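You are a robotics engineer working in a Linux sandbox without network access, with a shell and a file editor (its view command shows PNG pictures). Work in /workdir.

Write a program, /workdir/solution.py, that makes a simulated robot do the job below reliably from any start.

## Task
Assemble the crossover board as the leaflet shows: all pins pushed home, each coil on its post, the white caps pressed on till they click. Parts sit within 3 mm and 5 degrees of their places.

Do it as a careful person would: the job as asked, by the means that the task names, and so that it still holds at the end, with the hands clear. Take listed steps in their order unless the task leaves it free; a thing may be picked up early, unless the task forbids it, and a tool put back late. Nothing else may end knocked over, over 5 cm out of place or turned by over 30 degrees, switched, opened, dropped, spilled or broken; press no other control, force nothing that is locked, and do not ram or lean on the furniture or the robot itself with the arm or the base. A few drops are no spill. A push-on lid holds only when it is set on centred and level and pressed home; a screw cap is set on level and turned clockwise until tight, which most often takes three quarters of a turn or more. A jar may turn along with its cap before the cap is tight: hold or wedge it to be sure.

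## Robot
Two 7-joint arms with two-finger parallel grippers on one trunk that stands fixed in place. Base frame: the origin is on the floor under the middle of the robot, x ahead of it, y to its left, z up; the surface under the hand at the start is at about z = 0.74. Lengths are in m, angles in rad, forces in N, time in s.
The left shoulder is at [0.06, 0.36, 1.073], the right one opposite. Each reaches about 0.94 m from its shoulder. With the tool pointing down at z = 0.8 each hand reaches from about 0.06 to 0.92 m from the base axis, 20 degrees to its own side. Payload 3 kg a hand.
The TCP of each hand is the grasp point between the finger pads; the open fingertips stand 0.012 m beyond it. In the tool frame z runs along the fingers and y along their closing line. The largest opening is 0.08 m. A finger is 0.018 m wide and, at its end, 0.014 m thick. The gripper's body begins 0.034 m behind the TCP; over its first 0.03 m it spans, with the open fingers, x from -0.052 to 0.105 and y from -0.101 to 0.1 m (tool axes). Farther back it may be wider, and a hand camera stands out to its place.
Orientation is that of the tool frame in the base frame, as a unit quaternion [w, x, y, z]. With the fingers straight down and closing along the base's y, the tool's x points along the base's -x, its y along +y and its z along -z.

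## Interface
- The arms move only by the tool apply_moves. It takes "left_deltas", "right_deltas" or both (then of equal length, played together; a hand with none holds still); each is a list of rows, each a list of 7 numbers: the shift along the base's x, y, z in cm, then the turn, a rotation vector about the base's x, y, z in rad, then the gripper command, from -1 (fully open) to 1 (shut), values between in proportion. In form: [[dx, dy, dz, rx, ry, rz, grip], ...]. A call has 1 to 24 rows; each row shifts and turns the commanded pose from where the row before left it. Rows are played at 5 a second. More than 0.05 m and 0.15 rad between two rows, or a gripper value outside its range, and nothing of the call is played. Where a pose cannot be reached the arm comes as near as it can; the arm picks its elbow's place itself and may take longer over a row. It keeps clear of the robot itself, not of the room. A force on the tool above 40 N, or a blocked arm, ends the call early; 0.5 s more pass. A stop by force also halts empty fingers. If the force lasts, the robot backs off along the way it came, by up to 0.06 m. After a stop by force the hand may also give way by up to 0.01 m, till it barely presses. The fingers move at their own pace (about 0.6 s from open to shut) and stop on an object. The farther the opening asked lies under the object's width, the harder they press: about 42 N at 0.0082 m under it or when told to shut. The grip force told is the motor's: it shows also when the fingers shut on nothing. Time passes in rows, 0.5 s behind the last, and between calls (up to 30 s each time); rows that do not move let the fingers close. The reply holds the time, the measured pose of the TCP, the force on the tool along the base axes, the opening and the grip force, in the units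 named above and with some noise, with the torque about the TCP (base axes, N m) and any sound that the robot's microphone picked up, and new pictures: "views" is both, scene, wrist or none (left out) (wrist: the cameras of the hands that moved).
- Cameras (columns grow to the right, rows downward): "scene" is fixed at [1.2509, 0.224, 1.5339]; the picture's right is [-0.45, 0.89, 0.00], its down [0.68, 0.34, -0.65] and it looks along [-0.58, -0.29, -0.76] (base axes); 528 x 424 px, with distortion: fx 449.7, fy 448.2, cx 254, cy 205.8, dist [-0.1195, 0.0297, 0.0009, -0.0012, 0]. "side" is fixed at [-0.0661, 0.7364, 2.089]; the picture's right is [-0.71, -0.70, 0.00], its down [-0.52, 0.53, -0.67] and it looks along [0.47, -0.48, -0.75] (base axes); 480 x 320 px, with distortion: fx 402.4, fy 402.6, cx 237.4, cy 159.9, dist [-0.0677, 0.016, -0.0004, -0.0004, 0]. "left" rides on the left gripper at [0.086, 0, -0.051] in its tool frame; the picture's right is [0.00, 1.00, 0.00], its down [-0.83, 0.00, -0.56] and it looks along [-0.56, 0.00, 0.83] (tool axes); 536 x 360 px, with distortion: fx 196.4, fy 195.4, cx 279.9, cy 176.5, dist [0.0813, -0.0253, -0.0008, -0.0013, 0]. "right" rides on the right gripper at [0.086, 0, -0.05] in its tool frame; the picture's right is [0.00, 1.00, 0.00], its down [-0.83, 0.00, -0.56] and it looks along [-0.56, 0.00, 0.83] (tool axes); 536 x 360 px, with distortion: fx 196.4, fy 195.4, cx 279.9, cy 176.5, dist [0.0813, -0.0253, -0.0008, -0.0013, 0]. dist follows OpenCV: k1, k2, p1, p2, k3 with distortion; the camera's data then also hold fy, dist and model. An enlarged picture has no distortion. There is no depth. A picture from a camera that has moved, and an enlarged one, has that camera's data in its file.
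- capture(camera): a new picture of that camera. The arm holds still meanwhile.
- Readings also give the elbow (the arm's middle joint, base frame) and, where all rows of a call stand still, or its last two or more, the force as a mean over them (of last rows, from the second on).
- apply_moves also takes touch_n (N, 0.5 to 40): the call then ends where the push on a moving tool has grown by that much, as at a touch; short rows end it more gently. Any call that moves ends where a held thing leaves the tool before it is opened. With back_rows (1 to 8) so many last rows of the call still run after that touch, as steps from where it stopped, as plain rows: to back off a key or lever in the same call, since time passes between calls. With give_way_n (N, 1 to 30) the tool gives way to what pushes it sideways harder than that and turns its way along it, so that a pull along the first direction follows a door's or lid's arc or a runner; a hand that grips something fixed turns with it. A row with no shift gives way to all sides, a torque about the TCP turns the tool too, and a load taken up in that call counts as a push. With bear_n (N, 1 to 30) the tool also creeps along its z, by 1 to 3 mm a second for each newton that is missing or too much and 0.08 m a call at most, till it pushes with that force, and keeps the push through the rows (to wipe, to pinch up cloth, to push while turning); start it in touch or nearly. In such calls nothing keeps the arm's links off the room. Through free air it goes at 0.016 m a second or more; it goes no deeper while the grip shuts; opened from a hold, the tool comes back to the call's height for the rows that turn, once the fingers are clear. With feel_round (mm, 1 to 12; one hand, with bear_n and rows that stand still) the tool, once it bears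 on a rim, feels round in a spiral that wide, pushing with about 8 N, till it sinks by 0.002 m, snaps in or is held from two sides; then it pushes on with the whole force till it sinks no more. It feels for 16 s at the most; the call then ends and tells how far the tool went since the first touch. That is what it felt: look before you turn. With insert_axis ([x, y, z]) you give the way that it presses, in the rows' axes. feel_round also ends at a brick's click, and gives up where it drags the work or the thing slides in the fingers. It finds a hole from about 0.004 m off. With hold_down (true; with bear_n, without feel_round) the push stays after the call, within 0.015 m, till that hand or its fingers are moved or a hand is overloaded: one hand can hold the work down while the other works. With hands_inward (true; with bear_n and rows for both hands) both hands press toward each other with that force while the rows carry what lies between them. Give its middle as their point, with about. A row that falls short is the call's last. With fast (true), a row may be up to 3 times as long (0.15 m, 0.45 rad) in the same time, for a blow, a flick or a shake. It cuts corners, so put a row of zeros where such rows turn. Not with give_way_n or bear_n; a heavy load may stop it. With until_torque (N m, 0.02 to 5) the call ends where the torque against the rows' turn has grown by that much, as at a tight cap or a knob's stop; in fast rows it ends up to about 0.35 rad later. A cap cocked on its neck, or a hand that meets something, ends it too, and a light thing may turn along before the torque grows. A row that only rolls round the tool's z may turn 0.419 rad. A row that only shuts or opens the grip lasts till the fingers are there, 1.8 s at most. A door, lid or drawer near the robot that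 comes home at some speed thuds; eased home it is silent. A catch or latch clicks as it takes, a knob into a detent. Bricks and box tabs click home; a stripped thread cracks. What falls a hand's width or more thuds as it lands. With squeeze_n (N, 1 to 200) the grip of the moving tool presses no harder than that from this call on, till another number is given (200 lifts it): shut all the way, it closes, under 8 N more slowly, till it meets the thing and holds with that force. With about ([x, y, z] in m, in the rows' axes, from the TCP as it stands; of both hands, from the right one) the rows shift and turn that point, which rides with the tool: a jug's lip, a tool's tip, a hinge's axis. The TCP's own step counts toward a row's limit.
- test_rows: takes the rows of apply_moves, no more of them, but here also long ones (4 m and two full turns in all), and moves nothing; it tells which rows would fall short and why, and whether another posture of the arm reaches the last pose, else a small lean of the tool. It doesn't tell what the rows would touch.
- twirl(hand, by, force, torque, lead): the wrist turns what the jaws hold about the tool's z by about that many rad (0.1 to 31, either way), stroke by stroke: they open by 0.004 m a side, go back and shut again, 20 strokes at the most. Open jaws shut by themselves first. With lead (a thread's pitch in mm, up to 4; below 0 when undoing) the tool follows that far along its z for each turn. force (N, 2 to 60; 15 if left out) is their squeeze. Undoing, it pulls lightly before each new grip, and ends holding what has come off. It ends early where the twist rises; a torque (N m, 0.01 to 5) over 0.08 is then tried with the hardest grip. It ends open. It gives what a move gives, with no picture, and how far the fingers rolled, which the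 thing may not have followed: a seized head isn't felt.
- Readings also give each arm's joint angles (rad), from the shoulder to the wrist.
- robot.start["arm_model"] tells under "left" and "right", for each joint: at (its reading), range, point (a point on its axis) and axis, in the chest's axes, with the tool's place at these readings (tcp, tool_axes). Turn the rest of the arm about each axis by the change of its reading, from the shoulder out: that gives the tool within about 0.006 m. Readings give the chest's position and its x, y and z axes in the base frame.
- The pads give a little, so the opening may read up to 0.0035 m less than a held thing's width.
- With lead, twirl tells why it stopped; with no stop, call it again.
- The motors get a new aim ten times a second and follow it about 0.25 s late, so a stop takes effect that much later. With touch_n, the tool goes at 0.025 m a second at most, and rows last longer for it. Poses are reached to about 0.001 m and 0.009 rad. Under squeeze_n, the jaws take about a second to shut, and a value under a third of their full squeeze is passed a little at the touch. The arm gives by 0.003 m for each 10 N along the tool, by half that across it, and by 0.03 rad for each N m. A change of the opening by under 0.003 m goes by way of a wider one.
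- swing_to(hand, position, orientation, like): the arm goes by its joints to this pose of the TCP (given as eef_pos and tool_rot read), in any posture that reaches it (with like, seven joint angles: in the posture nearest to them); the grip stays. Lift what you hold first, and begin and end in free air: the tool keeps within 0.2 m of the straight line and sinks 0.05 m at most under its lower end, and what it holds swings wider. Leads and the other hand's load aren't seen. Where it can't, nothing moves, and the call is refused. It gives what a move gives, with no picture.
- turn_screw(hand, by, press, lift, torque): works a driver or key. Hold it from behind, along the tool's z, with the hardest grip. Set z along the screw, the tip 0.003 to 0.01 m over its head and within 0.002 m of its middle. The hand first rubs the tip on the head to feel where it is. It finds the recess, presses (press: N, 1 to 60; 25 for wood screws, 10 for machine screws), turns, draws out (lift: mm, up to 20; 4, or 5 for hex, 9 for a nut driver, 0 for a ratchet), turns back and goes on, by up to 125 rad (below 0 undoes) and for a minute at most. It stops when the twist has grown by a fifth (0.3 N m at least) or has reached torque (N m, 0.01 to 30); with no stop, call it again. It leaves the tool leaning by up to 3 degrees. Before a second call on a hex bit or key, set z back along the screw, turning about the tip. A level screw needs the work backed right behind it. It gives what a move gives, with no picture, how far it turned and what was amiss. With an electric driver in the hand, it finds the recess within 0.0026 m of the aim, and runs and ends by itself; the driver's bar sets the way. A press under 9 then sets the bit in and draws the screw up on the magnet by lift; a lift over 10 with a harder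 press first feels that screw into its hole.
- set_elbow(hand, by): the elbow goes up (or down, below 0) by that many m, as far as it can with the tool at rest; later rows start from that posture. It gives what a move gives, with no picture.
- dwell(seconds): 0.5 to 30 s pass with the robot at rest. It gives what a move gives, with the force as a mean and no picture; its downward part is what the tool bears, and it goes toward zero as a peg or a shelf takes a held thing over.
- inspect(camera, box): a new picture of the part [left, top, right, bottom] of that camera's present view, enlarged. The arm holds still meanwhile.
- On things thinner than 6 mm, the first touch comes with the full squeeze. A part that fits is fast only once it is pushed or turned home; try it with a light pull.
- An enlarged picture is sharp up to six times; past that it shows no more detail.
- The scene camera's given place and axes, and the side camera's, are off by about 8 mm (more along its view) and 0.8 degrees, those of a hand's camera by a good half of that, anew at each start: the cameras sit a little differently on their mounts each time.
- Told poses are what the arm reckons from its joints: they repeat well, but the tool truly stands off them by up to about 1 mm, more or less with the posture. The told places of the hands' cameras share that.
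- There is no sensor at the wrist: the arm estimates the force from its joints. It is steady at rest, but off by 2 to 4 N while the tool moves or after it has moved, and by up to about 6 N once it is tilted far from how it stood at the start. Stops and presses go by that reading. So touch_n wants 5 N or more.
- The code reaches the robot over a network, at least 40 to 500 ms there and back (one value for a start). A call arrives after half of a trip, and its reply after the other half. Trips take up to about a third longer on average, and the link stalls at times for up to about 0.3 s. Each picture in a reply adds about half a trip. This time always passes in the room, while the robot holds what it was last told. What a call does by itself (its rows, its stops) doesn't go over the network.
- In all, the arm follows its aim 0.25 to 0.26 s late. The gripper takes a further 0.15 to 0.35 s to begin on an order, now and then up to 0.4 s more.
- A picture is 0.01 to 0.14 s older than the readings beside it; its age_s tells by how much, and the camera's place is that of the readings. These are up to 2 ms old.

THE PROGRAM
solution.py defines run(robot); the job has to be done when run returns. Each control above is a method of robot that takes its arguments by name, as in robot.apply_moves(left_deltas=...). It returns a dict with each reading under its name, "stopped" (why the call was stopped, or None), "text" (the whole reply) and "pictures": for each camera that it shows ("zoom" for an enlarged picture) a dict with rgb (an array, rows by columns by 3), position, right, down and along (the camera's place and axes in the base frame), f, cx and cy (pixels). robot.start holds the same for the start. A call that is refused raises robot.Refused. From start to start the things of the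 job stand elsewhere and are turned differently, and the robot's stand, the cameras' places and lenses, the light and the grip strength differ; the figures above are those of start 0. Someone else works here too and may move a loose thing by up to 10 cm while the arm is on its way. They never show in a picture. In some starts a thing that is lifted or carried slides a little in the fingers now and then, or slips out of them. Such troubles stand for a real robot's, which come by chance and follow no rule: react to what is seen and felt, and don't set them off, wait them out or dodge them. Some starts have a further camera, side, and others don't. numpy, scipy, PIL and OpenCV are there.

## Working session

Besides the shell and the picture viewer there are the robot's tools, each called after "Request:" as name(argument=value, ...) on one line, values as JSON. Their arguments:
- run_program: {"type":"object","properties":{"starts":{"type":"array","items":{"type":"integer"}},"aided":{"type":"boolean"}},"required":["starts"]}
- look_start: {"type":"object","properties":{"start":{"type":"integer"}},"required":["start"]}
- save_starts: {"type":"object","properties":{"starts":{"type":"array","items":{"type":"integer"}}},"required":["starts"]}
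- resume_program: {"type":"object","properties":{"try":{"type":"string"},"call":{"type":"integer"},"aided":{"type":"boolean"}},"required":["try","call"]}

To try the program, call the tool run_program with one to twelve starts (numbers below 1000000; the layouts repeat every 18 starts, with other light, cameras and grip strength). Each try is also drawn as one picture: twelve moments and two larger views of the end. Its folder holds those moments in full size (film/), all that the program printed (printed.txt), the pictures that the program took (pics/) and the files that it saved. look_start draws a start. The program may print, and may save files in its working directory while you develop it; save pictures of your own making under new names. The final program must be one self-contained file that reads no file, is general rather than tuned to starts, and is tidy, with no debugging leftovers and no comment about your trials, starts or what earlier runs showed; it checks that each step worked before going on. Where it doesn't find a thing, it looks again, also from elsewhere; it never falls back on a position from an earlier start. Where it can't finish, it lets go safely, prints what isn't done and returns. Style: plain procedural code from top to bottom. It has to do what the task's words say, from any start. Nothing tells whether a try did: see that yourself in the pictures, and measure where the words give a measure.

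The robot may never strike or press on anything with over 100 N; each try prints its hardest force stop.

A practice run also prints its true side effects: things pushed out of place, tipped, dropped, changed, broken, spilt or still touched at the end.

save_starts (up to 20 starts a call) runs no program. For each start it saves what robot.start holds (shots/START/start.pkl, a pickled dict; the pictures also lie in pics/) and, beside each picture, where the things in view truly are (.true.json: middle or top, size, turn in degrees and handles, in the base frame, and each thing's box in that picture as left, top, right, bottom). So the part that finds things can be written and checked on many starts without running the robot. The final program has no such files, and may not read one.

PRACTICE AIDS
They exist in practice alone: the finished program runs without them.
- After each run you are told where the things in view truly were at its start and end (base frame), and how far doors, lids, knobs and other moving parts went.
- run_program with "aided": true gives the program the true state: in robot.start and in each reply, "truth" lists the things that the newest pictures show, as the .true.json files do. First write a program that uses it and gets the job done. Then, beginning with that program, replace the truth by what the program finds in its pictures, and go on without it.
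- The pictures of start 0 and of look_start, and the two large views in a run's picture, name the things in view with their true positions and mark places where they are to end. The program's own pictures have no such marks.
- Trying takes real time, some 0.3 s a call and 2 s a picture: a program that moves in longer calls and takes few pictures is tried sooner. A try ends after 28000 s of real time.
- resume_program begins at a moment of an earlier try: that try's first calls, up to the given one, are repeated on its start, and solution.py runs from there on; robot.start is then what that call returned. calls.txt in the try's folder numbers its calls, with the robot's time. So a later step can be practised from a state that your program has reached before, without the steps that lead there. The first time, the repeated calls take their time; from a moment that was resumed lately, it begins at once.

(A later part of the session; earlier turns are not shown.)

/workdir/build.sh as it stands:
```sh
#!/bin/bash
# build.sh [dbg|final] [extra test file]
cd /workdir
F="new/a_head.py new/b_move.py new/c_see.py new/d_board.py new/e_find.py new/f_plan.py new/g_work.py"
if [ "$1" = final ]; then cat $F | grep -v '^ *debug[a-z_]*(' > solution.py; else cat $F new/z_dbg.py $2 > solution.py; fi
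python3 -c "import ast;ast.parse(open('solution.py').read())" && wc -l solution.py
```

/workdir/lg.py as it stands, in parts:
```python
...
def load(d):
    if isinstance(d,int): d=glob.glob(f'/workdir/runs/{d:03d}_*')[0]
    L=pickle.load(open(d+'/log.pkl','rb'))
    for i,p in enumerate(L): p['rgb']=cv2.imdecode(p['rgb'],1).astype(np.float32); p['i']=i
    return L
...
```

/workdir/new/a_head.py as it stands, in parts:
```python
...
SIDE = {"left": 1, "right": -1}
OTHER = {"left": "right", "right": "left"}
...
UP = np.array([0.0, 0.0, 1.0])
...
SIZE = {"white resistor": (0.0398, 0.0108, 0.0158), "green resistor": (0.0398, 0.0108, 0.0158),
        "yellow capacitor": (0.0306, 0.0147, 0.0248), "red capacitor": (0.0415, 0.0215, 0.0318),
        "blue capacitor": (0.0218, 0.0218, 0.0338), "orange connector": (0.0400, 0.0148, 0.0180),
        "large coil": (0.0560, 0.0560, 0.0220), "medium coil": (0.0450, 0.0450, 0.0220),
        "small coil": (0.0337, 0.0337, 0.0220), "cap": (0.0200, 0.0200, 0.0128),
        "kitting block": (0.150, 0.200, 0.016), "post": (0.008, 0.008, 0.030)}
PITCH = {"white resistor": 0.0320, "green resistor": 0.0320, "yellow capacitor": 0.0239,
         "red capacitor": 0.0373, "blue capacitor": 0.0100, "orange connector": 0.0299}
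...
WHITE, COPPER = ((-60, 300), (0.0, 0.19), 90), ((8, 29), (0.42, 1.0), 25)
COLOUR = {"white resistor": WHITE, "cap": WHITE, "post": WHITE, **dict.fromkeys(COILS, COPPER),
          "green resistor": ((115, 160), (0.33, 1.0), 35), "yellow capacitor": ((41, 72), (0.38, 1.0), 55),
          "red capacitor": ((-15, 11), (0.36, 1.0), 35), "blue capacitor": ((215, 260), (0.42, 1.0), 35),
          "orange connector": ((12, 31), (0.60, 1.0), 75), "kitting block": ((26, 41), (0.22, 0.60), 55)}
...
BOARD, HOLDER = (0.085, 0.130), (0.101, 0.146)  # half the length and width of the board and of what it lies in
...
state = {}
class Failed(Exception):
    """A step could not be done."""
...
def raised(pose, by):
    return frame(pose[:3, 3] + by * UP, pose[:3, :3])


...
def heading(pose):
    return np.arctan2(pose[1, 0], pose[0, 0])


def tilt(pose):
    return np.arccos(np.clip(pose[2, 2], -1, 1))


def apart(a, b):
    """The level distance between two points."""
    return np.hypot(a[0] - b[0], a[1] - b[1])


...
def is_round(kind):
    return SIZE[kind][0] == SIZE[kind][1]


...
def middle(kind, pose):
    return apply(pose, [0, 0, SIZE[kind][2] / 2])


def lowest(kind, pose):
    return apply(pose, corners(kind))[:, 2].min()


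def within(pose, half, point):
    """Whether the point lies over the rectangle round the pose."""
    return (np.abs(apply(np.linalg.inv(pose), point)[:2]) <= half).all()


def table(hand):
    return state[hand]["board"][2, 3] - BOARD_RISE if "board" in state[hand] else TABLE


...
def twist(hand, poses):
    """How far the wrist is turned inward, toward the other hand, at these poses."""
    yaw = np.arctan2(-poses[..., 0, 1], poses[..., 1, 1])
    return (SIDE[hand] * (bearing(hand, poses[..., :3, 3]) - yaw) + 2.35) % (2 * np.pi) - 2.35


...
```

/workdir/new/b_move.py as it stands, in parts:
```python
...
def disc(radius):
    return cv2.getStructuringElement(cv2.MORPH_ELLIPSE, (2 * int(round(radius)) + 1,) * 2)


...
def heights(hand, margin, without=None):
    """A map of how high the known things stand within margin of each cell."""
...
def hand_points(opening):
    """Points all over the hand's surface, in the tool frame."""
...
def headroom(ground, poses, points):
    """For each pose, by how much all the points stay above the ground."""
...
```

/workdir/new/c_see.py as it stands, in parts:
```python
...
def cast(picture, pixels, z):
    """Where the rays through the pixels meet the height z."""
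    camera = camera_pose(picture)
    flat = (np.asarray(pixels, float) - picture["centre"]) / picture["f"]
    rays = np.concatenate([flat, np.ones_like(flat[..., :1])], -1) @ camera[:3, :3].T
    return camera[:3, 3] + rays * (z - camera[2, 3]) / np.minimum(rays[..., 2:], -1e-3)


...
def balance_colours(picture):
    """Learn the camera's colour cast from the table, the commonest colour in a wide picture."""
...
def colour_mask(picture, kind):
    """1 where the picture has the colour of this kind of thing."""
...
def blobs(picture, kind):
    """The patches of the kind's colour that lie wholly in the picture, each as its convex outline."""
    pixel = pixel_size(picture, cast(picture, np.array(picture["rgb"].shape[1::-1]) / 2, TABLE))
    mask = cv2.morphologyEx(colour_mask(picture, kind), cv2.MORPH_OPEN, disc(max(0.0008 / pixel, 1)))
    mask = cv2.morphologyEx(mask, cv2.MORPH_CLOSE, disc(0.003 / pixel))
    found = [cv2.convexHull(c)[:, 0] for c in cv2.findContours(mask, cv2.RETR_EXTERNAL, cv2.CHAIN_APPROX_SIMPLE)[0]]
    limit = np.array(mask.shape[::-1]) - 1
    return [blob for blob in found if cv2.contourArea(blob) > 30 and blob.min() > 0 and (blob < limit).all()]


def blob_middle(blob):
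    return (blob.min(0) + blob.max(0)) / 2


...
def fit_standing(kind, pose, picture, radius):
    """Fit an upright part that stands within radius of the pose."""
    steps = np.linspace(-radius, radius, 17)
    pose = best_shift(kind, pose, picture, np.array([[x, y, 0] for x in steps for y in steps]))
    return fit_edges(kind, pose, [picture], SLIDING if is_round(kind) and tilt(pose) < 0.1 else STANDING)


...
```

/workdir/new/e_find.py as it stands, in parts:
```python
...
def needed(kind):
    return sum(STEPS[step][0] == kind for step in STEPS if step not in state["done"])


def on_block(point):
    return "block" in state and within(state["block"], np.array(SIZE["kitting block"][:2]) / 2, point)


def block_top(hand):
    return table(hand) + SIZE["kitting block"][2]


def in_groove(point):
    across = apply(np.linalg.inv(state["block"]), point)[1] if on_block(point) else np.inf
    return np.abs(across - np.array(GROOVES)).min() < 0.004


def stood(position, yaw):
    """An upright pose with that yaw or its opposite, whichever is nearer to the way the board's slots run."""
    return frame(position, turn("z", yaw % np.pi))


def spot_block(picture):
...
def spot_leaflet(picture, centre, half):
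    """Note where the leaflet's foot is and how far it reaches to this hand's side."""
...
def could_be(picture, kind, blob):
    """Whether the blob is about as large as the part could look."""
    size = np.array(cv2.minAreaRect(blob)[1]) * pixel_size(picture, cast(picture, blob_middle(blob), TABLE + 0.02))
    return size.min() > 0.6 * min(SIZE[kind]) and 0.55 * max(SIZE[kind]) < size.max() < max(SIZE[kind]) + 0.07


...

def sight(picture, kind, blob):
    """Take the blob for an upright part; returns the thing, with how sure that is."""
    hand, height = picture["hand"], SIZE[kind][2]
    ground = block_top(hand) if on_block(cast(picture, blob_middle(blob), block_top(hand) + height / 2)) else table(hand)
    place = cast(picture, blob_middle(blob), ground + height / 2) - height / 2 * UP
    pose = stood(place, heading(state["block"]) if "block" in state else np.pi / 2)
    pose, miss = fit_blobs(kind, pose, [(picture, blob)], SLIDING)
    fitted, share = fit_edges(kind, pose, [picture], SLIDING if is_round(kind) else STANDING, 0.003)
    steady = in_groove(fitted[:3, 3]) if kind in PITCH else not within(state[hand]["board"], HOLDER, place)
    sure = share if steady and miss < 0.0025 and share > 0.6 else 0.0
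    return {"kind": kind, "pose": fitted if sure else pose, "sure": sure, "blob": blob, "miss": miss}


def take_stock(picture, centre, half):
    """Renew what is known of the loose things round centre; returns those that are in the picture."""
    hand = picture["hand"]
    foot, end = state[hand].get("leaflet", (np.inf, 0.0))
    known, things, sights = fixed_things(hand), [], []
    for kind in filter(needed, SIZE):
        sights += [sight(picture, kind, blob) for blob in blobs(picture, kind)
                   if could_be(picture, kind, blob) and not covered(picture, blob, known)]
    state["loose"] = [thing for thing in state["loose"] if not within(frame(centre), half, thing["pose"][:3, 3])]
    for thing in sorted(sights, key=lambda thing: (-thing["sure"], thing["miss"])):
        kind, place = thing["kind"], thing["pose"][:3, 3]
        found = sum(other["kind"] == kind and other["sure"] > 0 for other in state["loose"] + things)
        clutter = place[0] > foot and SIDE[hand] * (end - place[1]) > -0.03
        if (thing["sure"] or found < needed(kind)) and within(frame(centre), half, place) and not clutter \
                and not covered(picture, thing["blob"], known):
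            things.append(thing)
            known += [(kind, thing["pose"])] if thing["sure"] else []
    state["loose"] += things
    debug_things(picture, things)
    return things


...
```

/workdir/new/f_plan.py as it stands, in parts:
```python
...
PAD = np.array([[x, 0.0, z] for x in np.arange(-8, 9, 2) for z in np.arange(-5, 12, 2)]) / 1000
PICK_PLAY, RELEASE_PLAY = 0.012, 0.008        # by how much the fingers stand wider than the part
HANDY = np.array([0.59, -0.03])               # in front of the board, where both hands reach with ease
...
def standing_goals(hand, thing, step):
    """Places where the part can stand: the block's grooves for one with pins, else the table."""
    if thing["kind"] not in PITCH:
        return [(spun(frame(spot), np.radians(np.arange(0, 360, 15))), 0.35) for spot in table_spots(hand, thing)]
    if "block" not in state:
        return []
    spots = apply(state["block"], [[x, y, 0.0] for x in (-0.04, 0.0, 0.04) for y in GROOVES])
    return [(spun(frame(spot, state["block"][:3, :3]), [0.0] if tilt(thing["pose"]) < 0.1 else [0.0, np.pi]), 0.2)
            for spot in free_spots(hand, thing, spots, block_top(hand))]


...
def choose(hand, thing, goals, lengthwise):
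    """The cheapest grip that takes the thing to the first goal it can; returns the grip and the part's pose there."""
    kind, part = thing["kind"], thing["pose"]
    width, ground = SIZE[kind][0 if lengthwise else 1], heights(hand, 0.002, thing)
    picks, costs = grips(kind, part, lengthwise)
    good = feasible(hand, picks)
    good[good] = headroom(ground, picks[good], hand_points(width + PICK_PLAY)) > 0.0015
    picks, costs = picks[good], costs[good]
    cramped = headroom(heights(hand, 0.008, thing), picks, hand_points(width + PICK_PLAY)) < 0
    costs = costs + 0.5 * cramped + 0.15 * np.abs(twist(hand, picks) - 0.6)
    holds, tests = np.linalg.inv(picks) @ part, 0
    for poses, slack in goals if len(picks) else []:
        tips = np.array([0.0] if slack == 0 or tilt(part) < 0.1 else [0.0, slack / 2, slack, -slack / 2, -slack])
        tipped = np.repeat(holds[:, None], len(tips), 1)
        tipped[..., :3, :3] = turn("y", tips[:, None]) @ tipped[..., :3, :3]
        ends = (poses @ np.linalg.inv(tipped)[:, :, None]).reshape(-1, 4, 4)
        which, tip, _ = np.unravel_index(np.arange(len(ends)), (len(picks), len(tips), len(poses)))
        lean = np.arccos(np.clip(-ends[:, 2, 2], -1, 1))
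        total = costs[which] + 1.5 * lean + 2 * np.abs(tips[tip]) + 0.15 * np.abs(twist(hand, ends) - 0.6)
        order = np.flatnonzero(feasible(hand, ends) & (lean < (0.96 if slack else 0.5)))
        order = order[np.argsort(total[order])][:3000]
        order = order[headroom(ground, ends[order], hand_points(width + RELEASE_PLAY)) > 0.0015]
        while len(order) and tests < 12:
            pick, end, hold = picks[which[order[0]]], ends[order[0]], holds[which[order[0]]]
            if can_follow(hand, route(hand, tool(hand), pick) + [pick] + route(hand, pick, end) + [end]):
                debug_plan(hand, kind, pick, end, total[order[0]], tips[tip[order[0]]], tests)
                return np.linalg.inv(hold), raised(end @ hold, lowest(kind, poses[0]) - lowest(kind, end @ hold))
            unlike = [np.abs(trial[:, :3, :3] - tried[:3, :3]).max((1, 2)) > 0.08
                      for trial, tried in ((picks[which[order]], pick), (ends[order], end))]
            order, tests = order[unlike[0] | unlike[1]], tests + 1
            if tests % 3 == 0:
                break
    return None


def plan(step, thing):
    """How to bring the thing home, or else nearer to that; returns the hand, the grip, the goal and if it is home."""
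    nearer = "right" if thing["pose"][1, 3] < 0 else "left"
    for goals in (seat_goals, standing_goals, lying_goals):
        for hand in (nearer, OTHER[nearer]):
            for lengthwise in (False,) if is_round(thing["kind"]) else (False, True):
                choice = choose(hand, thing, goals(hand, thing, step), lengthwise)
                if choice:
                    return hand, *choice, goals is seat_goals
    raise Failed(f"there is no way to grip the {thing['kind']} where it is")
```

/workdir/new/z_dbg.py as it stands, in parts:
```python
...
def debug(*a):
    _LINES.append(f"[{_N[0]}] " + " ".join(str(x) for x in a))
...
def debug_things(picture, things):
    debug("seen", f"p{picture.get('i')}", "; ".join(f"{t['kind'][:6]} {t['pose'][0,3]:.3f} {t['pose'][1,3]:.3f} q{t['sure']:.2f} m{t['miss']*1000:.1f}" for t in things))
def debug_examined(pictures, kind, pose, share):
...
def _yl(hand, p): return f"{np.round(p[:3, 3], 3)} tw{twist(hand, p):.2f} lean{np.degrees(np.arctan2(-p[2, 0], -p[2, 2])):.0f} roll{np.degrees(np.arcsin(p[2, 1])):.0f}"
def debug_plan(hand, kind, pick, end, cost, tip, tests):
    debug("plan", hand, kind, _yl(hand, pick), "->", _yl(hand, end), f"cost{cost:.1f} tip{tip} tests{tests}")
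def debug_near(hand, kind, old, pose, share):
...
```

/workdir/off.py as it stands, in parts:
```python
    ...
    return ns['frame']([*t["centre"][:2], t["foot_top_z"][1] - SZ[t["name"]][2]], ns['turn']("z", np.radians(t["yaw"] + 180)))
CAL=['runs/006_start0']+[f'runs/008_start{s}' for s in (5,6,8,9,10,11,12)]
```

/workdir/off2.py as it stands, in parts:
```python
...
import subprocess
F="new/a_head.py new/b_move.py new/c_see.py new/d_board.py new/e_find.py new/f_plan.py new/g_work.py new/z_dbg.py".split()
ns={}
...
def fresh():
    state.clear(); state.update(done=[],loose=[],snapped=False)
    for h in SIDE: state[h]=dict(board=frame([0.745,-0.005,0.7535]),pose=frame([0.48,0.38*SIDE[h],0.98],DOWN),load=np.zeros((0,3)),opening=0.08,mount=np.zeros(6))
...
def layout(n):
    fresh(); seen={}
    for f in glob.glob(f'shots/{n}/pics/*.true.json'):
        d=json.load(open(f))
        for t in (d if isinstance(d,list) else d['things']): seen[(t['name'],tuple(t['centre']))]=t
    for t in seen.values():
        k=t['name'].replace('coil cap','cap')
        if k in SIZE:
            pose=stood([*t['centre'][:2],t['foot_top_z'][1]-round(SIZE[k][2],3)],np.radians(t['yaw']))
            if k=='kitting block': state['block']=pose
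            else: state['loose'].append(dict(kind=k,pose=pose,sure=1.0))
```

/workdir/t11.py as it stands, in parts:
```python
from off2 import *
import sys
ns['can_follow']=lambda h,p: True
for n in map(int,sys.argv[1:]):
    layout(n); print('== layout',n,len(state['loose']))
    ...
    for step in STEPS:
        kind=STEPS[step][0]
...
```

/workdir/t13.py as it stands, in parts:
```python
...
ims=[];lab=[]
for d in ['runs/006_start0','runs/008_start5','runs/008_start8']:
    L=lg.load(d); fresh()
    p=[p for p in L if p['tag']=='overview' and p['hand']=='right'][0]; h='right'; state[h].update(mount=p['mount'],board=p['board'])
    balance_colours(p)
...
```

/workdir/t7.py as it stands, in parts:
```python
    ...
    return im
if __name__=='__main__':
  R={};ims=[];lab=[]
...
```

View /workdir/pics/m.png

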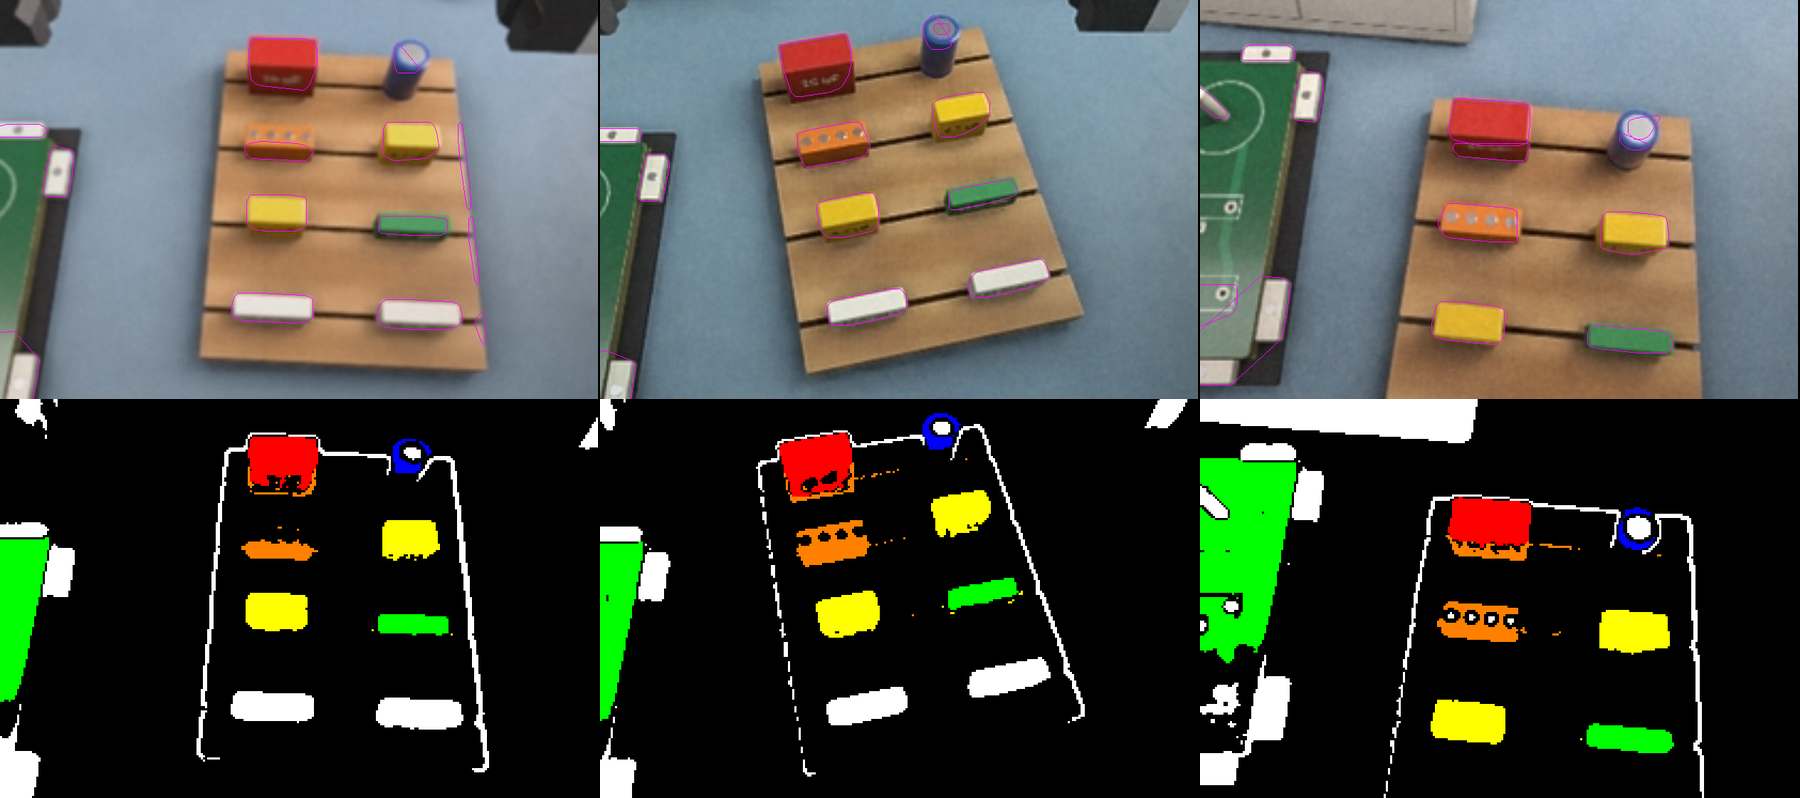

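```bash
cd /workdir && cat > ed.py <<'E'
def rep(f,*pairs):
    f='/workdir/new/'+f; s=open(f).read()
    for a,b in zip(pairs[::2],pairs[1::2]):
        assert s.count(a)==1,(s.count(a),a)
        s=s.replace(a,b)
    open(f,'w').write(s)
def func(f,name,new):
    import re
    f='/workdir/new/'+f; s=open(f).read()
    m=re.search(r'^def '+name+r'\(.*?(?=\n\n\n|\Z)',s,re.S|re.M); assert m,name
    tail=s[m.end():]
    open(f,'w').write(s[:m.start()]+new.strip('\n')+(tail if tail else '\n'))
E
python3 - <<'E'
from ed import *
rep('c_see.py','''    mask = cv2.morphologyEx(colour_mask(picture, kind), cv2.MORPH_OPEN, disc(max(0.0008 / pixel, 1)))
    mask = cv2.morphologyEx(mask, cv2.MORPH_CLOSE, disc(0.003 / pixel))
''','''    mask, tidying = colour_mask(picture, kind), [(cv2.MORPH_CLOSE, 0.003), (cv2.MORPH_OPEN, 0.0012)]
    for operation, radius in tidying[::-1] if COLOUR[kind] == WHITE else tidying:
        mask = cv2.morphologyEx(mask, operation, disc(max(radius / pixel, 1)))
''')
func('e_find.py','sight','''
def sight(picture, kind, blob):
    """Take the blob for an upright part; returns the thing, with how sure that is."""
    hand, height = picture["hand"], SIZE[kind][2]
    ground = block_top(hand) if on_block(cast(picture, blob_middle(blob), block_top(hand) + height / 2)) else table(hand)
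    place = cast(picture, blob_middle(blob), ground + 0.6 * height) - 0.6 * height * UP
    guess = stood(place, heading(state["block"]) if "block" in state else np.pi / 2)
    pose, share = fit_standing(kind, guess, picture, 0.010)
    steady = in_groove(pose[:3, 3]) if kind in PITCH else not within(state[hand]["board"], HOLDER, place)
    sure = share if steady and share > 0.7 else 0.0
    return {"kind": kind, "pose": pose if sure else guess, "sure": sure, "blob": blob, "share": share}
''')
rep('e_find.py','(-thing["sure"], thing["miss"])','(-thing["sure"], -thing["share"])',
 'size.min() > 0.6 * min(SIZE[kind]) and 0.55 * max(SIZE[kind]) < size.max() < max(SIZE[kind]) + 0.07','size.min() > 0.4 * min(SIZE[kind]) and 0.45 * max(SIZE[kind]) < size.max() < max(SIZE[kind]) + 0.07',
 '''        if (thing["sure"] or found < needed(kind)) and within''','''        missing = found < needed(kind) and all("gain" in state[side] for side in SIDE)
        if (thing["sure"] or missing) and within''')
rep('z_dbg.py',"q{t['sure']:.2f} m{t['miss']*1000:.1f}","q{t['share']:.2f}{'' if t['sure'] else '?'}")
rep('f_plan.py','0.012, 0.008        # by','0.010, 0.008        # by',
'''    cramped = headroom(heights(hand, 0.008, thing), picks, hand_points(width + PICK_PLAY)) < 0
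    costs = costs + 0.5 * cramped + 0.15 * np.abs(twist(hand, picks) - 0.6)''','''    cramped = headroom(heights(hand, 0.007, thing), picks, hand_points(width + PICK_PLAY)) < 0
    costs = costs + 0.2 * cramped + 0.08 * (twist(hand, picks) - 0.6) ** 2''',
'0.15 * np.abs(twist(hand, ends) - 0.6)','0.08 * (twist(hand, ends) - 0.6) ** 2')
E
cat > t12.py <<'E'
from off2 import *
CAL=['runs/006_start0']+[f'runs/008_start{s}' for s in (5,6,8,9,10,11,12)]
def err(p,t):
    c=middle(t['kind'],t['pose']); ts=[x for x in p['truth'] if x['name'].replace('coil cap','cap')==t['kind']]
    return min([apart(x['centre'],c) for x in ts]+[0.099])*1000
if __name__=='__main__':
  for d in CAL:
    L=lg.load(d); fresh(); print(d)
    for h in SIDE:
        o=[p for p in L if p['tag']=='overview' and p['hand']==h]
        if not o: continue
        p=o[0]; state[h].update(mount=p['mount'],board=p['board'])
        c=np.array([0.73,0.28*SIDE[h],table(h)]); t0=time.time()
        balance_colours(p); spot_leaflet(p,c,(0.24,0.19)); spot_block(p); th=take_stock(p,c,(0.24,0.19))
        ns['_LINES'].pop(); l=' '.join(x[4:] for x in ns['_LINES']); ns['_LINES'].clear()
        tt=p['truth']; p['truth']=tt['things'] if isinstance(tt,dict) else tt
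        print(' ',l,round(time.time()-t0,1),'|',' '.join(f"{t['kind'][:3]}{t['share']:.2f}{'' if t['sure'] else '?'}/{err(p,t):.0f}" for t in th))
E
python3 t12.py; python3 t11.py 1 2 3 4 5 6 7 8 9 10 11 12 13 14 15 16 17 | cut -c1-170
```

```text
runs/006_start0
   1.1 | lar1.00/3 med1.00/1 sma1.00/2 cap1.00/1 cap1.00/0 cap0.94/1
  leaflet right [ 0.944 -0.11 ] block [ 0.7971 -0.313 ] 88.1 2.2 0.8 | whi0.99/2 whi0.97/3 yel0.97/2 red0.84/1 yel0.82/3 ora0.74/2 gre0.71/2 blu0.39?/9
runs/008_start5
  leaflet left [0.936 0.212] 0.9 | lar1.00/3 med1.00/2 sma1.00/2 cap1.00/3 cap1.00/1 cap0.82/3
  block [ 0.8055 -0.2919] 101.7 1.6 0.9 | red0.99/2 yel0.98/2 whi0.92/2 yel0.92/3 blu0.92/4 ora0.91/3 whi0.89/3 gre0.81/2
runs/008_start6
   0.6 | lar1.00/2 med1.00/1 sma1.00/1 cap1.00/1 cap0.91/1
  leaflet right [ 0.94  -0.112] block [ 0.9132 -0.0114] 125.1 94.1 1.0 | gre1.00?/5 yel1.00?/6 yel0.97?/2 whi0.94?/6 whi0.82?/99 whi0.80?/5 ora0.80?/3 red0.64?/8 whi0.63?/99 whi0.57?/99 cap0.54?/99 whi0.46?/99 whi0.39?/99 red0.36?/99 cap0.36?/99 cap0.34?/99 cap0.33?/99 cap0.33?/99 cap0.33?/99 whi0.31?/99 cap0.30?/99 cap0.28?/99
runs/008_start8
  leaflet left [0.886 0.176] 0.8 | lar1.00/1 med1.00/1 sma1.00/1 cap1.00/0 cap0.99/1 cap0.99/0
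  leaflet right [ 0.852 -0.244] block [ 0.6975 -0.2859] 84.7 1.8 1.2 | whi1.00/0 whi1.00/2 gre1.00/1 yel1.00/1 ora0.92/2 red0.90/2 yel0.88/2
runs/008_start9
  leaflet left [0.954 0.148] 0.6 | lar1.00/1 med1.00/1 sma1.00/1 cap1.00/1 cap1.00/4
  leaflet right [ 0.878 -0.16 ] block [ 0.6921 -0.2539] 89.7 2.0 0.8 | whi1.00/1 whi1.00/1 gre1.00/1 yel1.00/1 yel0.97/1 ora0.88/1 red0.84/1 blu0.69?/3 cap0.46?/99 cap0.37?/99 cap0.37?/99 cap0.29?/99 cap0.28?/99 cap0.26?/99
runs/008_start10
  leaflet left [0.892 0.208] 0.8 | lar1.00/2 med1.00/0 sma1.00/2 cap1.00/2 cap1.00/2 cap0.81/1
runs/008_start11
   0.9 | lar1.00/1 med1.00/2 sma1.00/2 cap1.00/1 cap0.86/3
  leaflet right [ 0.954 -0.104] block [ 0.7773 -0.2898] 102.6 1.7 1.1 | whi1.00/1 red0.94/0 gre0.92/1 blu0.92/2 ora0.91/0 yel0.81/1 whi0.79?/99 yel0.64?/5 whi0.34?/99 cap0.34?/99 whi0.32?/99 whi0.30?/99 cap0.30?/99 cap0.28?/99 cap0.27?/99
runs/008_start12
  leaflet left [0.874 0.134] block [ 1.0905 -0.0406] 64.7 90.3 0.9 | lar1.00/2 med1.00/1 sma1.00/1 cap1.00/0 cap1.00/2 cap0.98/1
  leaflet right [ 0.876 -0.282] block [ 0.7298 -0.2745] 89.8 2.1 1.1 | whi1.00/0 whi1.00/1 yel1.00/1 gre0.94/1 yel0.92/1 red0.87/0 blu0.84/2 ora0.84/1
== layout 1 14
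== layout 2 14
== layout 3 14
== layout 4 14
== layout 5 14
FAIL C3 there is no way to grip the blue capacitor where it is
FAIL C1 there is no way to grip the red capacitor where it is
== layout 6 14
== layout 7 14
C1 REST right red capacitor [ 0.845 -0.22   0.771] tw0.23 lean3 roll0 -> [ 0.707 -0.277  0.771] tw0.27 lean3 roll0 cost0.5 tip0.0 tests0 0.4
== layout 8 14
large coil REST left large coil [0.857 0.233 0.767] tw3.14 lean-48 roll0 -> [ 0.6   -0.03   0.767] tw1.73 lean-48 roll-0 cost5.6 tip0.0 tests0 0.3
== layout 9 14
== layout 10 14
== layout 11 14
C1 REST right red capacitor [ 0.839 -0.238  0.77 ] tw0.05 lean-0 roll0 -> [ 0.692 -0.267  0.77 ] tw0.06 lean-0 roll0 cost0.4 tip0.0 tests0 0.5
== layout 12 14
C1 REST right red capacitor [ 0.804 -0.251  0.773] tw-1.72 lean-48 roll0 -> [ 0.654 -0.249  0.773] tw-1.76 lean-48 roll0 cost4.4 tip0.0 tests0 0.5
== layout 13 14
== layout 14 14
== layout 15 14
== layout 16 14
== layout 17 14
```

```bash
cd /workdir && python3 - <<'E'
from ed import *
func('f_plan.py','plan','''
def plan(step, thing):
    """How to bring the thing home, or else nearer to that; returns the hand, the grip, the goal and if it is home."""
    nearer = "right" if thing["pose"][1, 3] < 0 else "left"
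    for goals in (seat_goals, standing_goals, lying_goals):
        choices = []
        for hand in (nearer, OTHER[nearer]):
            for lengthwise in (False,) if is_round(thing["kind"]) else (False, True):
                if all(cost > 2.0 for cost, *_ in choices):
                    choices += choose(hand, thing, goals(hand, thing, step), lengthwise)
        if choices:
            _, hand, grip, goal = min(choices, key=lambda choice: choice[0])
            debug_plan(hand, thing, grip, goal, choices)
            return hand, grip, goal, goals is seat_goals
    raise Failed(f"there is no way to grip the {thing['kind']} where it is")
''')
rep('f_plan.py','''                debug_plan(hand, kind, pick, end, total[order[0]], tips[tip[order[0]]], tests)
                return np.linalg.inv(hold), raised(end @ hold, lowest(kind, poses[0]) - lowest(kind, end @ hold))
''','''                goal = raised(end @ hold, lowest(kind, poses[0]) - lowest(kind, end @ hold))
                return [(total[order[0]], hand, np.linalg.inv(hold), goal)]
''','''                break
    return None''','''                break
    return []''',
'''The cheapest grip that takes the thing to the first goal it can; returns the grip and the part's pose there.''',
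'''The cheapest grip that takes the thing to the first goal it can, as a list of (cost, hand, grip, goal).''')
rep('z_dbg.py','''def debug_plan(hand, kind, pick, end, cost, tip, tests):
    debug("plan", hand, kind, _yl(hand, pick), "->", _yl(hand, end), f"cost{cost:.1f} tip{tip} tests{tests}")''',
'''def debug_plan(hand, thing, grip, goal, choices):
    debug("plan", hand, thing["kind"], _yl(hand, thing["pose"] @ grip), "->", _yl(hand, goal @ grip), f"tilt{np.degrees(tilt(goal)):.0f}", [round(float(c[0]), 1) for c in choices])''')
E
python3 t11.py 8 12 | cut -c1-170; ./build.sh dbg
```

```text
== layout 8 14
large coil REST left large coil [0.857 0.233 0.767] tw3.14 lean-48 roll-0 -> [ 0.6   -0.03   0.767] tw1.73 lean-48 roll-0 tilt0 [5.6] 0.4
== layout 12 14
C1 REST right red capacitor [ 0.804 -0.236  0.77 ] tw-0.17 lean-0 roll0 -> [ 0.654 -0.234  0.77 ] tw-0.21 lean-0 roll0 tilt0 [4.4, 0.3] 1.1
1256 solution.py
```

Request:
run_program(starts=[0,8,12], aided=true)

```text
start 0: the program ran to its end; ended at 1480 s after 756 calls; force stops 0; side effects: none; picture: runs/012_start0/film.png
truly, at the start (base frame, m): large coil middle [0.831, 0.256, 0.751], turned -77.0 degrees; small coil middle [0.746, 0.33, 0.751], turned -83.0 degrees; medium coil middle [0.741, 0.218, 0.751], turned -68.0 degrees; white resistor middle [0.721, -0.272, 0.76], turned -92.0 degrees; green resistor middle [0.768, -0.35, 0.76], turned -92.0 degrees; white resistor middle [0.718, -0.348, 0.76], turned -92.0 degrees; red capacitor middle [0.871, -0.278, 0.768], turned -92.0 degrees; yellow capacitor middle [0.771, -0.274, 0.765], turned -92.0 degrees; blue capacitor middle [0.868, -0.354, 0.769], turned -92.0 degrees; yellow capacitor middle [0.818, -0.352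, 0.765], turned -92.0 degrees; orange connector middle [0.821, -0.276, 0.761], turned -92.0 degrees; coil cap middle [0.587, 0.205, 0.746], turned -94.0 degrees; coil cap middle [0.632, 0.242, 0.746], turned -91.0 degrees; coil cap middle [0.623, 0.294, 0.746], turned -69.0 degrees; kitting block middle [0.795, -0.313, 0.748], turned -92.0 degrees; crossover board middle [0.745, -0.005, 0.764], turned -90.0 degrees
truly, at the end (base frame, m): large coil middle [0.791, 0.085, 0.764], turned -87.0 degrees; small coil middle [0.792, -0.005, 0.764], turned -65.0 degrees; medium coil middle [0.791, -0.094, 0.764], turned 131.0 degrees; white resistor middle [0.737, -0.095, 0.758], turned -90.0 degrees; green resistor middle [0.737, -0.005, 0.758], turned -90.0 degrees; white resistor middle [0.736, 0.085, 0.758], turned -90.0 degrees; red capacitor middle [0.69, 0.093, 0.766], turned -90.0 degrees; yellow capacitor middle [0.691, 0.041, 0.762], turned -90.0 degrees; blue capacitor middle [0.69, -0.003, 0.77], turned 159.0 degrees; yellow capacitor middle [0.691, -0.046, 0.762], turned -90.0 degrees; orange connector middle [0.691, -0.101, 0.759], turned -90.0 degrees; coil cap middle [0.792, -0.095, 0.782], turned -91.0 degrees; coil cap middle [0.791, 0.085, 0.782], turned -101.0 degrees; coil cap middle [0.792, -0.005, 0.782], turned -65.0 degrees; kitting block middle [0.79, -0.313, 0.748], turned -94.0 degrees

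start 8: the program ran to its end; ended at 539 s after 331 calls; force stops 0; side effects: none; picture: runs/012_start8/film.png
truly, at the start (base frame, m): large coil middle [0.857, 0.233, 0.751], turned -99.0 degrees; small coil middle [0.709, 0.315, 0.751], turned -92.0 degrees; medium coil middle [0.739, 0.23, 0.751], turned -98.0 degrees; white resistor middle [0.625, -0.241, 0.76], turned -95.0 degrees; green resistor middle [0.668, -0.321, 0.76], turned -95.0 degrees; white resistor middle [0.618, -0.316, 0.76], turned -95.0 degrees; red capacitor middle [0.774, -0.254, 0.768], turned -95.0 degrees; yellow capacitor middle [0.675, -0.245, 0.765], turned -95.0 degrees; blue capacitor middle [0.768, -0.329, 0.769], turned -95.0 degrees; yellow capacitor middle [0.718, -0.325, 0.765], turned -95.0 degrees; orange connector middle [0.725, -0.249, 0.761], turned -95.0 degrees; coil cap middle [0.631, 0.186, 0.746], turned -77.0 degrees; coil cap middle [0.598, 0.138, 0.746], turned -90.0 degrees; coil cap middle [0.639, 0.233, 0.746], turned -98.0 degrees; kitting block middle [0.696, -0.285, 0.748], turned -95.0 degrees; crossover board middle [0.745, -0.005, 0.764], turned -90.0 degrees
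truly, at the end (base frame, m): large coil middle [0.791, 0.086, 0.764], turned -78.0 degrees; small coil middle [0.791, -0.004, 0.764], turned -72.0 degrees; medium coil middle [0.792, -0.094, 0.764], turned 103.0 degrees; white resistor middle [0.737, -0.095, 0.758], turned -90.0 degrees; green resistor middle [0.737, -0.005, 0.758], turned -90.0 degrees; white resistor middle [0.736, 0.085, 0.758], turned -90.0 degrees; red capacitor middle [0.69, 0.093, 0.766], turned -90.0 degrees; yellow capacitor middle [0.691, 0.041, 0.762], turned -90.0 degrees; blue capacitor middle [0.691, -0.002, 0.767], turned -90.0 degrees; yellow capacitor middle [0.691, -0.046, 0.762], turned -90.0 degrees; orange connector middle [0.691, -0.101, 0.759], turned -90.0 degrees; coil cap middle [0.791, 0.085, 0.782], turned -88.0 degrees; coil cap middle [0.792, -0.095, 0.782], turned -85.0 degrees; coil cap middle [0.792, -0.005, 0.782], turned -93.0 degrees; kitting block middle [0.697, -0.285, 0.748], turned -95.0 degrees

start 12: the program ran to its end; ended at 1345 s after 562 calls; force stops 0; side effects: none; picture: runs/012_start12/film.png
truly, at the start (base frame, m): large coil middle [0.814, 0.265, 0.751], turned -125.0 degrees; small coil middle [0.689, 0.337, 0.751], turned -79.0 degrees; medium coil middle [0.709, 0.225, 0.751], turned -90.0 degrees; white resistor middle [0.654, -0.236, 0.76], turned -90.0 degrees; green resistor middle [0.704, -0.312, 0.76], turned -90.0 degrees; white resistor middle [0.654, -0.312, 0.76], turned -90.0 degrees; red capacitor middle [0.804, -0.236, 0.768], turned -90.0 degrees; yellow capacitor middle [0.704, -0.236, 0.765], turned -90.0 degrees; blue capacitor middle [0.804, -0.312, 0.769], turned -90.0 degrees; yellow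 capacitor middle [0.754, -0.312, 0.765], turned -90.0 degrees; orange connector middle [0.754, -0.236, 0.761], turned -90.0 degrees; coil cap middle [0.594, 0.104, 0.746], turned -86.0 degrees; coil cap middle [0.648, 0.26, 0.746], turned -92.0 degrees; coil cap middle [0.648, 0.187, 0.746], turned -118.0 degrees; kitting block middle [0.729, -0.274, 0.748], turned -90.0 degrees; crossover board middle [0.745, -0.005, 0.764], turned -90.0 degrees
truly, at the end (base frame, m): large coil middle [0.814, 0.265, 0.751], turned -125.0 degrees; small coil middle [0.689, 0.337, 0.751], turned -79.0 degrees; medium coil middle [0.709, 0.225, 0.751], turned -90.0 degrees; white resistor middle [0.737, -0.095, 0.758], turned -90.0 degrees; green resistor middle [0.737, -0.005, 0.758], turned -90.0 degrees; white resistor middle [0.737, 0.085, 0.758], turned -90.0 degrees; red capacitor middle [0.803, -0.241, 0.768], turned -90.0 degrees; yellow capacitor middle [0.691, 0.041, 0.762], turned -90.0 degrees; blue capacitor middle [0.653, -0.238, 0.769], turned 92.0 degrees; yellow capacitor middle [0.691, -0.046, 0.762], turned -90.0 degrees; orange connector middle [0.691, -0.101, 0.759], turned -90.0 degrees; coil cap middle [0.594, 0.104, 0.746], turned -86.0 degrees; coil cap middle [0.648, 0.26, 0.746], turned -92.0 degrees; coil cap middle [0.648, 0.187, 0.746], turned -118.0 degrees; kitting block middle [0.727, -0.278, 0.748], turned -90.0 degrees
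Stopped: the blue capacitor would not go home. Not done: C3, C1, medium coil, small coil, large coil, cap on the medium coil, cap on the small coil, cap on the large coil.
```

```bash
cd /workdir && grep -v '^   \.' runs/012_start8/trace.txt | grep -v '\] \(seen\|block\|STEP\)' | sed 's/true yaw.*//' | cut -c1-150 | awk 'NR<=32 || NR>=62' | head -75
```

```text
[15] mount left [16, 16, 16, 16, 15, 15] [ -1.98   3.29  -1.21   2.69   4.2    1.72 744.64  -3.01 753.35   2.19] 0.28
[15] mount left [16, 16, 16, 16, 15, 15] [ -2.11   3.41  -1.23   3.36   4.91   1.26 744.63  -2.98 753.36   2.92] 0.1
[17] leaflet left [0.888 0.174]
[30] mount right [16, 16, 16, 16, 14, 14] [  5.33   1.15   6.25  -6.67   4.01  -0.41 745.05  -5.28 753.54  -2.24] 0.25
[30] mount right [16, 16, 16, 16, 14, 14] [  5.26   0.88   6.24  -7.92   4.39  -1.06 745.07  -5.28 753.49  -1.82] 0.12
[32] leaflet right [ 0.852 -0.242]
[33] plan right white resistor [ 0.618 -0.321  0.772] tw1.41 lean12 roll-0 -> [0.738 0.081 0.77 ] tw0.99 lean12 roll-0 tilt0 [1.1]
[35] near p15 [0.5 1.  0. ] 0.5deg q0.91 err=[ 0.8 -1.   0.4] 
[40] hold p16 [ 5.1 -1.4 -0.9] -1.6deg q0.87 gap0.0104 err=[ 1.6  3.8 -1.5] 
[43] hold p17 [-2.9  1.   0.8] 1.1deg q0.92 gap0.0104 err=[ 1.   1.2 -0.8] 
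[43] holes [[-0.15, 0.18, 0.0], [-0.2, 0.11, 0.0]]
[47] touch 6.2 False
[48] felt [-0.1  2.6 -0.8] True
[53] plan right green resistor [ 0.668 -0.322  0.77 ] tw1.43 lean-0 roll0 -> [ 0.737 -0.006  0.768] tw1.09 lean-0 roll0 tilt0 [0.3]
[55] near p19 [0.6 0.5 0. ] -0.6deg q1.00 err=[ 0.3 -0.4  0.4] 
[58] hold p20 [ 0.3 -0.4  0.1] 0.1deg q1.00 gap0.0104 err=[ 0.7 -0.1  0.5] 
[61] hold p21 [-0.1 -0.4 -0.4] -0.0deg q0.96 gap0.0104 err=[ 1.4 -0.2 -0.2] 
[61] holes [[-0.19, 0.06, 0.0], [-0.24, -0.03, 0.0]]
[63] touch 2.8 False
[65] pressed 2.8 True
[70] plan right white resistor [ 0.625 -0.242  0.77 ] tw1.29 lean-0 roll0 -> [ 0.737 -0.096  0.768] tw1.20 lean-0 roll0 tilt0 [0.3]
[72] near p23 [0.6 0.4 0. ] -0.5deg q0.98 err=[ 0.4 -0.5  0.4] 
[78] hold p24 [ 3.1 -1.2 -1.1] -2.7deg q0.86 gap0.0106 err=[ 1.2  2.3 -1.8] 
[81] hold p25 [-1.   0.3  0.5] 0.2deg q0.79 gap0.0104 err=[ 1.2  1.2 -1.1] 
[81] holes [[-0.25, -0.55, 0.0], [-0.28, -0.57, 0.0]]
[86] touch 6.1 False
[87] felt [ 0.8  2.3 -1. ] False
[89] pressed -1.0 True
[94] plan right yellow capacitor [ 0.674 -0.246  0.77 ] tw1.31 lean-0 roll0 -> [0.692 0.04  0.768] tw1.00 lean-0 roll0 tilt0 [0.2]
[96] near p27 [ 1.3 -0.2  0. ] -0.5deg q1.00 err=[ 0.4 -1.  -0.1] 
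[99] hold p28 [ 0.6 -0.7  0.4] 0.1deg q0.98 gap0.0146 err=[ 1.1 -0.5  0.1] 
[102] hold p29 [-0.4  0.1  0.3] -0.0deg q1.00 gap0.0146 err=[ 1.1 -1.2  0.4] 
[200] near p57 [0.  0.2 0. ] 0.3deg q1.00 err=[ 1.  -0.8  0.8] 
[206] hold p58 [ 0.2 -0.8  0.1] 0.3deg q0.98 gap0.0218 err=[ 0.9 -0.7 -0. ] 
[209] hold p59 [-0.1  0.3 -0.1] -0.1deg q0.91 gap0.0218 err=[ 0.8 -0.9 -0.2] 
[209] holes [[-0.54, -0.17, 0.0], [-0.6, -0.27, 0.0]]
[214] touch 3.7 False
[216] pressed 3.7 True
[222] plan left medium coil [0.739 0.231 0.757] tw0.68 lean-27 roll0 -> [ 0.792 -0.093  0.771] tw3.11 lean-27 roll0 tilt0 [2.3]
[224] near p61 [ 0.  -0.4  0. ] 0.0deg q1.00 err=[-0.1  1.  -0.1] 
[228] hold p62 [-0.1  0.5  0.1] -0.1deg q0.97 gap0.0438 err=[0.1 0.1 0.1] 
[232] hold p63 [ 0.4 -1.   1. ] -0.0deg q1.00 gap0.0438 err=[0.4 0.9 1.4] 
[234] touch 0.7 False
[235] hold p64 [ 0.3 -0.1 -0.1] -0.1deg q0.99 gap0.0438 err=[0.2 1.1 1. ] 
[235] pressed 0.6 False
[240] plan left small coil [0.709 0.316 0.756] tw0.80 lean9 roll-0 -> [ 0.792 -0.004  0.769] tw0.06 lean9 roll0 tilt0 [0.9]
[242] near p66 [ 0.3 -0.8  0. ] 0.0deg q0.81 err=[ 0.6  0.3 -0.1] 
[246] hold p67 [-0.7  0.6  0.3] -0.3deg q0.82 gap0.0331 err=[-0.3  0.3  0.2] 
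[249] hold p68 [0.4 0.1 0. ] -0.0deg q0.86 gap0.033 err=[-0.1  0.9  0. ] 
[251] touch -0.1 False
[252] hold p69 [-0.3 -0.2  0.3] 0.1deg q0.76 gap0.033 err=[0.4 1.  0.5] 
[252] pressed 0.2 False
[257] plan left large coil [0.859 0.235 0.756] tw0.72 lean9 roll-0 -> [0.791 0.086 0.769] tw0.16 lean9 roll0 tilt0 [0.9]
[259] near p71 [-1.  -1.1  0. ] 0.0deg q0.86 err=[ 0.7  0.8 -0.1] 
[262] hold p72 [-0.6  0.5  0.4] -0.1deg q0.83 gap0.0547 err=[0.4 0.4 0.3] 
[265] hold p73 [ 0.5 -0.1  0.2] -0.2deg q0.83 gap0.0547 err=[-0.3 -0.   0.3] 
[267] touch 0.1 False
[268] hold p74 [ 0.1  0.5 -0.3] -0.2deg q0.73 gap0.0547 err=[0.8 1.2 0.2] 
[268] pressed -0.2 False
[274] plan right cap [0.598 0.137 0.754] tw-0.05 lean-0 roll0 -> [ 0.792 -0.096  0.79 ] tw0.44 lean-0 roll0 tilt0 [2.1, 0.6]
[277] near p76 [1.2 0.  0. ] 0.0deg q0.98 err=[ 1.3 -0.9  0.3] 
[282] hold p77 [ 0.2 -1.1  0. ] -0.0deg q0.71 gap0.0192 err=[ 2.1 -0.5 -0.7] 
[285] hold p78 [-0.1  0.4 -0. ] -0.0deg q0.76 gap0.0192 err=[ 1.5 -0.2  0.2] 
[287] touch 0.9 False
[289] pressed 0.9 True
[295] plan left cap [0.639 0.233 0.756] tw0.66 lean9 roll-0 -> [ 0.792 -0.004  0.791] tw0.32 lean9 roll0 tilt0 [1.2]
[297] near p80 [0.4 0.3 0. ] 0.0deg q1.00 err=[0.4 0.3 0.3] 
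[300] hold p81 [0.4 0.4 0.4] -0.2deg q0.81 gap0.019 err=[ 0.9  0.2 -0.4] 
[303] hold p82 [-0.  -0.   0.2] 0.0deg q0.62 gap0.019 err=[ 0.5 -0.1 -0.3] 
[306] touch 1.6 False
[308] pressed 1.6 True
[313] plan left cap [0.631 0.185 0.754] tw0.57 lean-0 roll0 -> [0.791 0.086 0.79 ] tw0.69 lean-0 roll0 tilt0 [0.6]
[315] near p84 [0.3 1.2 0. ] 0.0deg q1.00 err=[-0.2  0.2  0.3] 
[321] hold p85 [1.  0.4 0.2] -0.0deg q0.91 gap0.019 err=[ 0.5 -0.6 -0.4] 
[324] hold p86 [-0.4  0.1 -0.5] 0.0deg q0.84 gap0.019 err=[ 1.2 -0.5 -0.4] 
```

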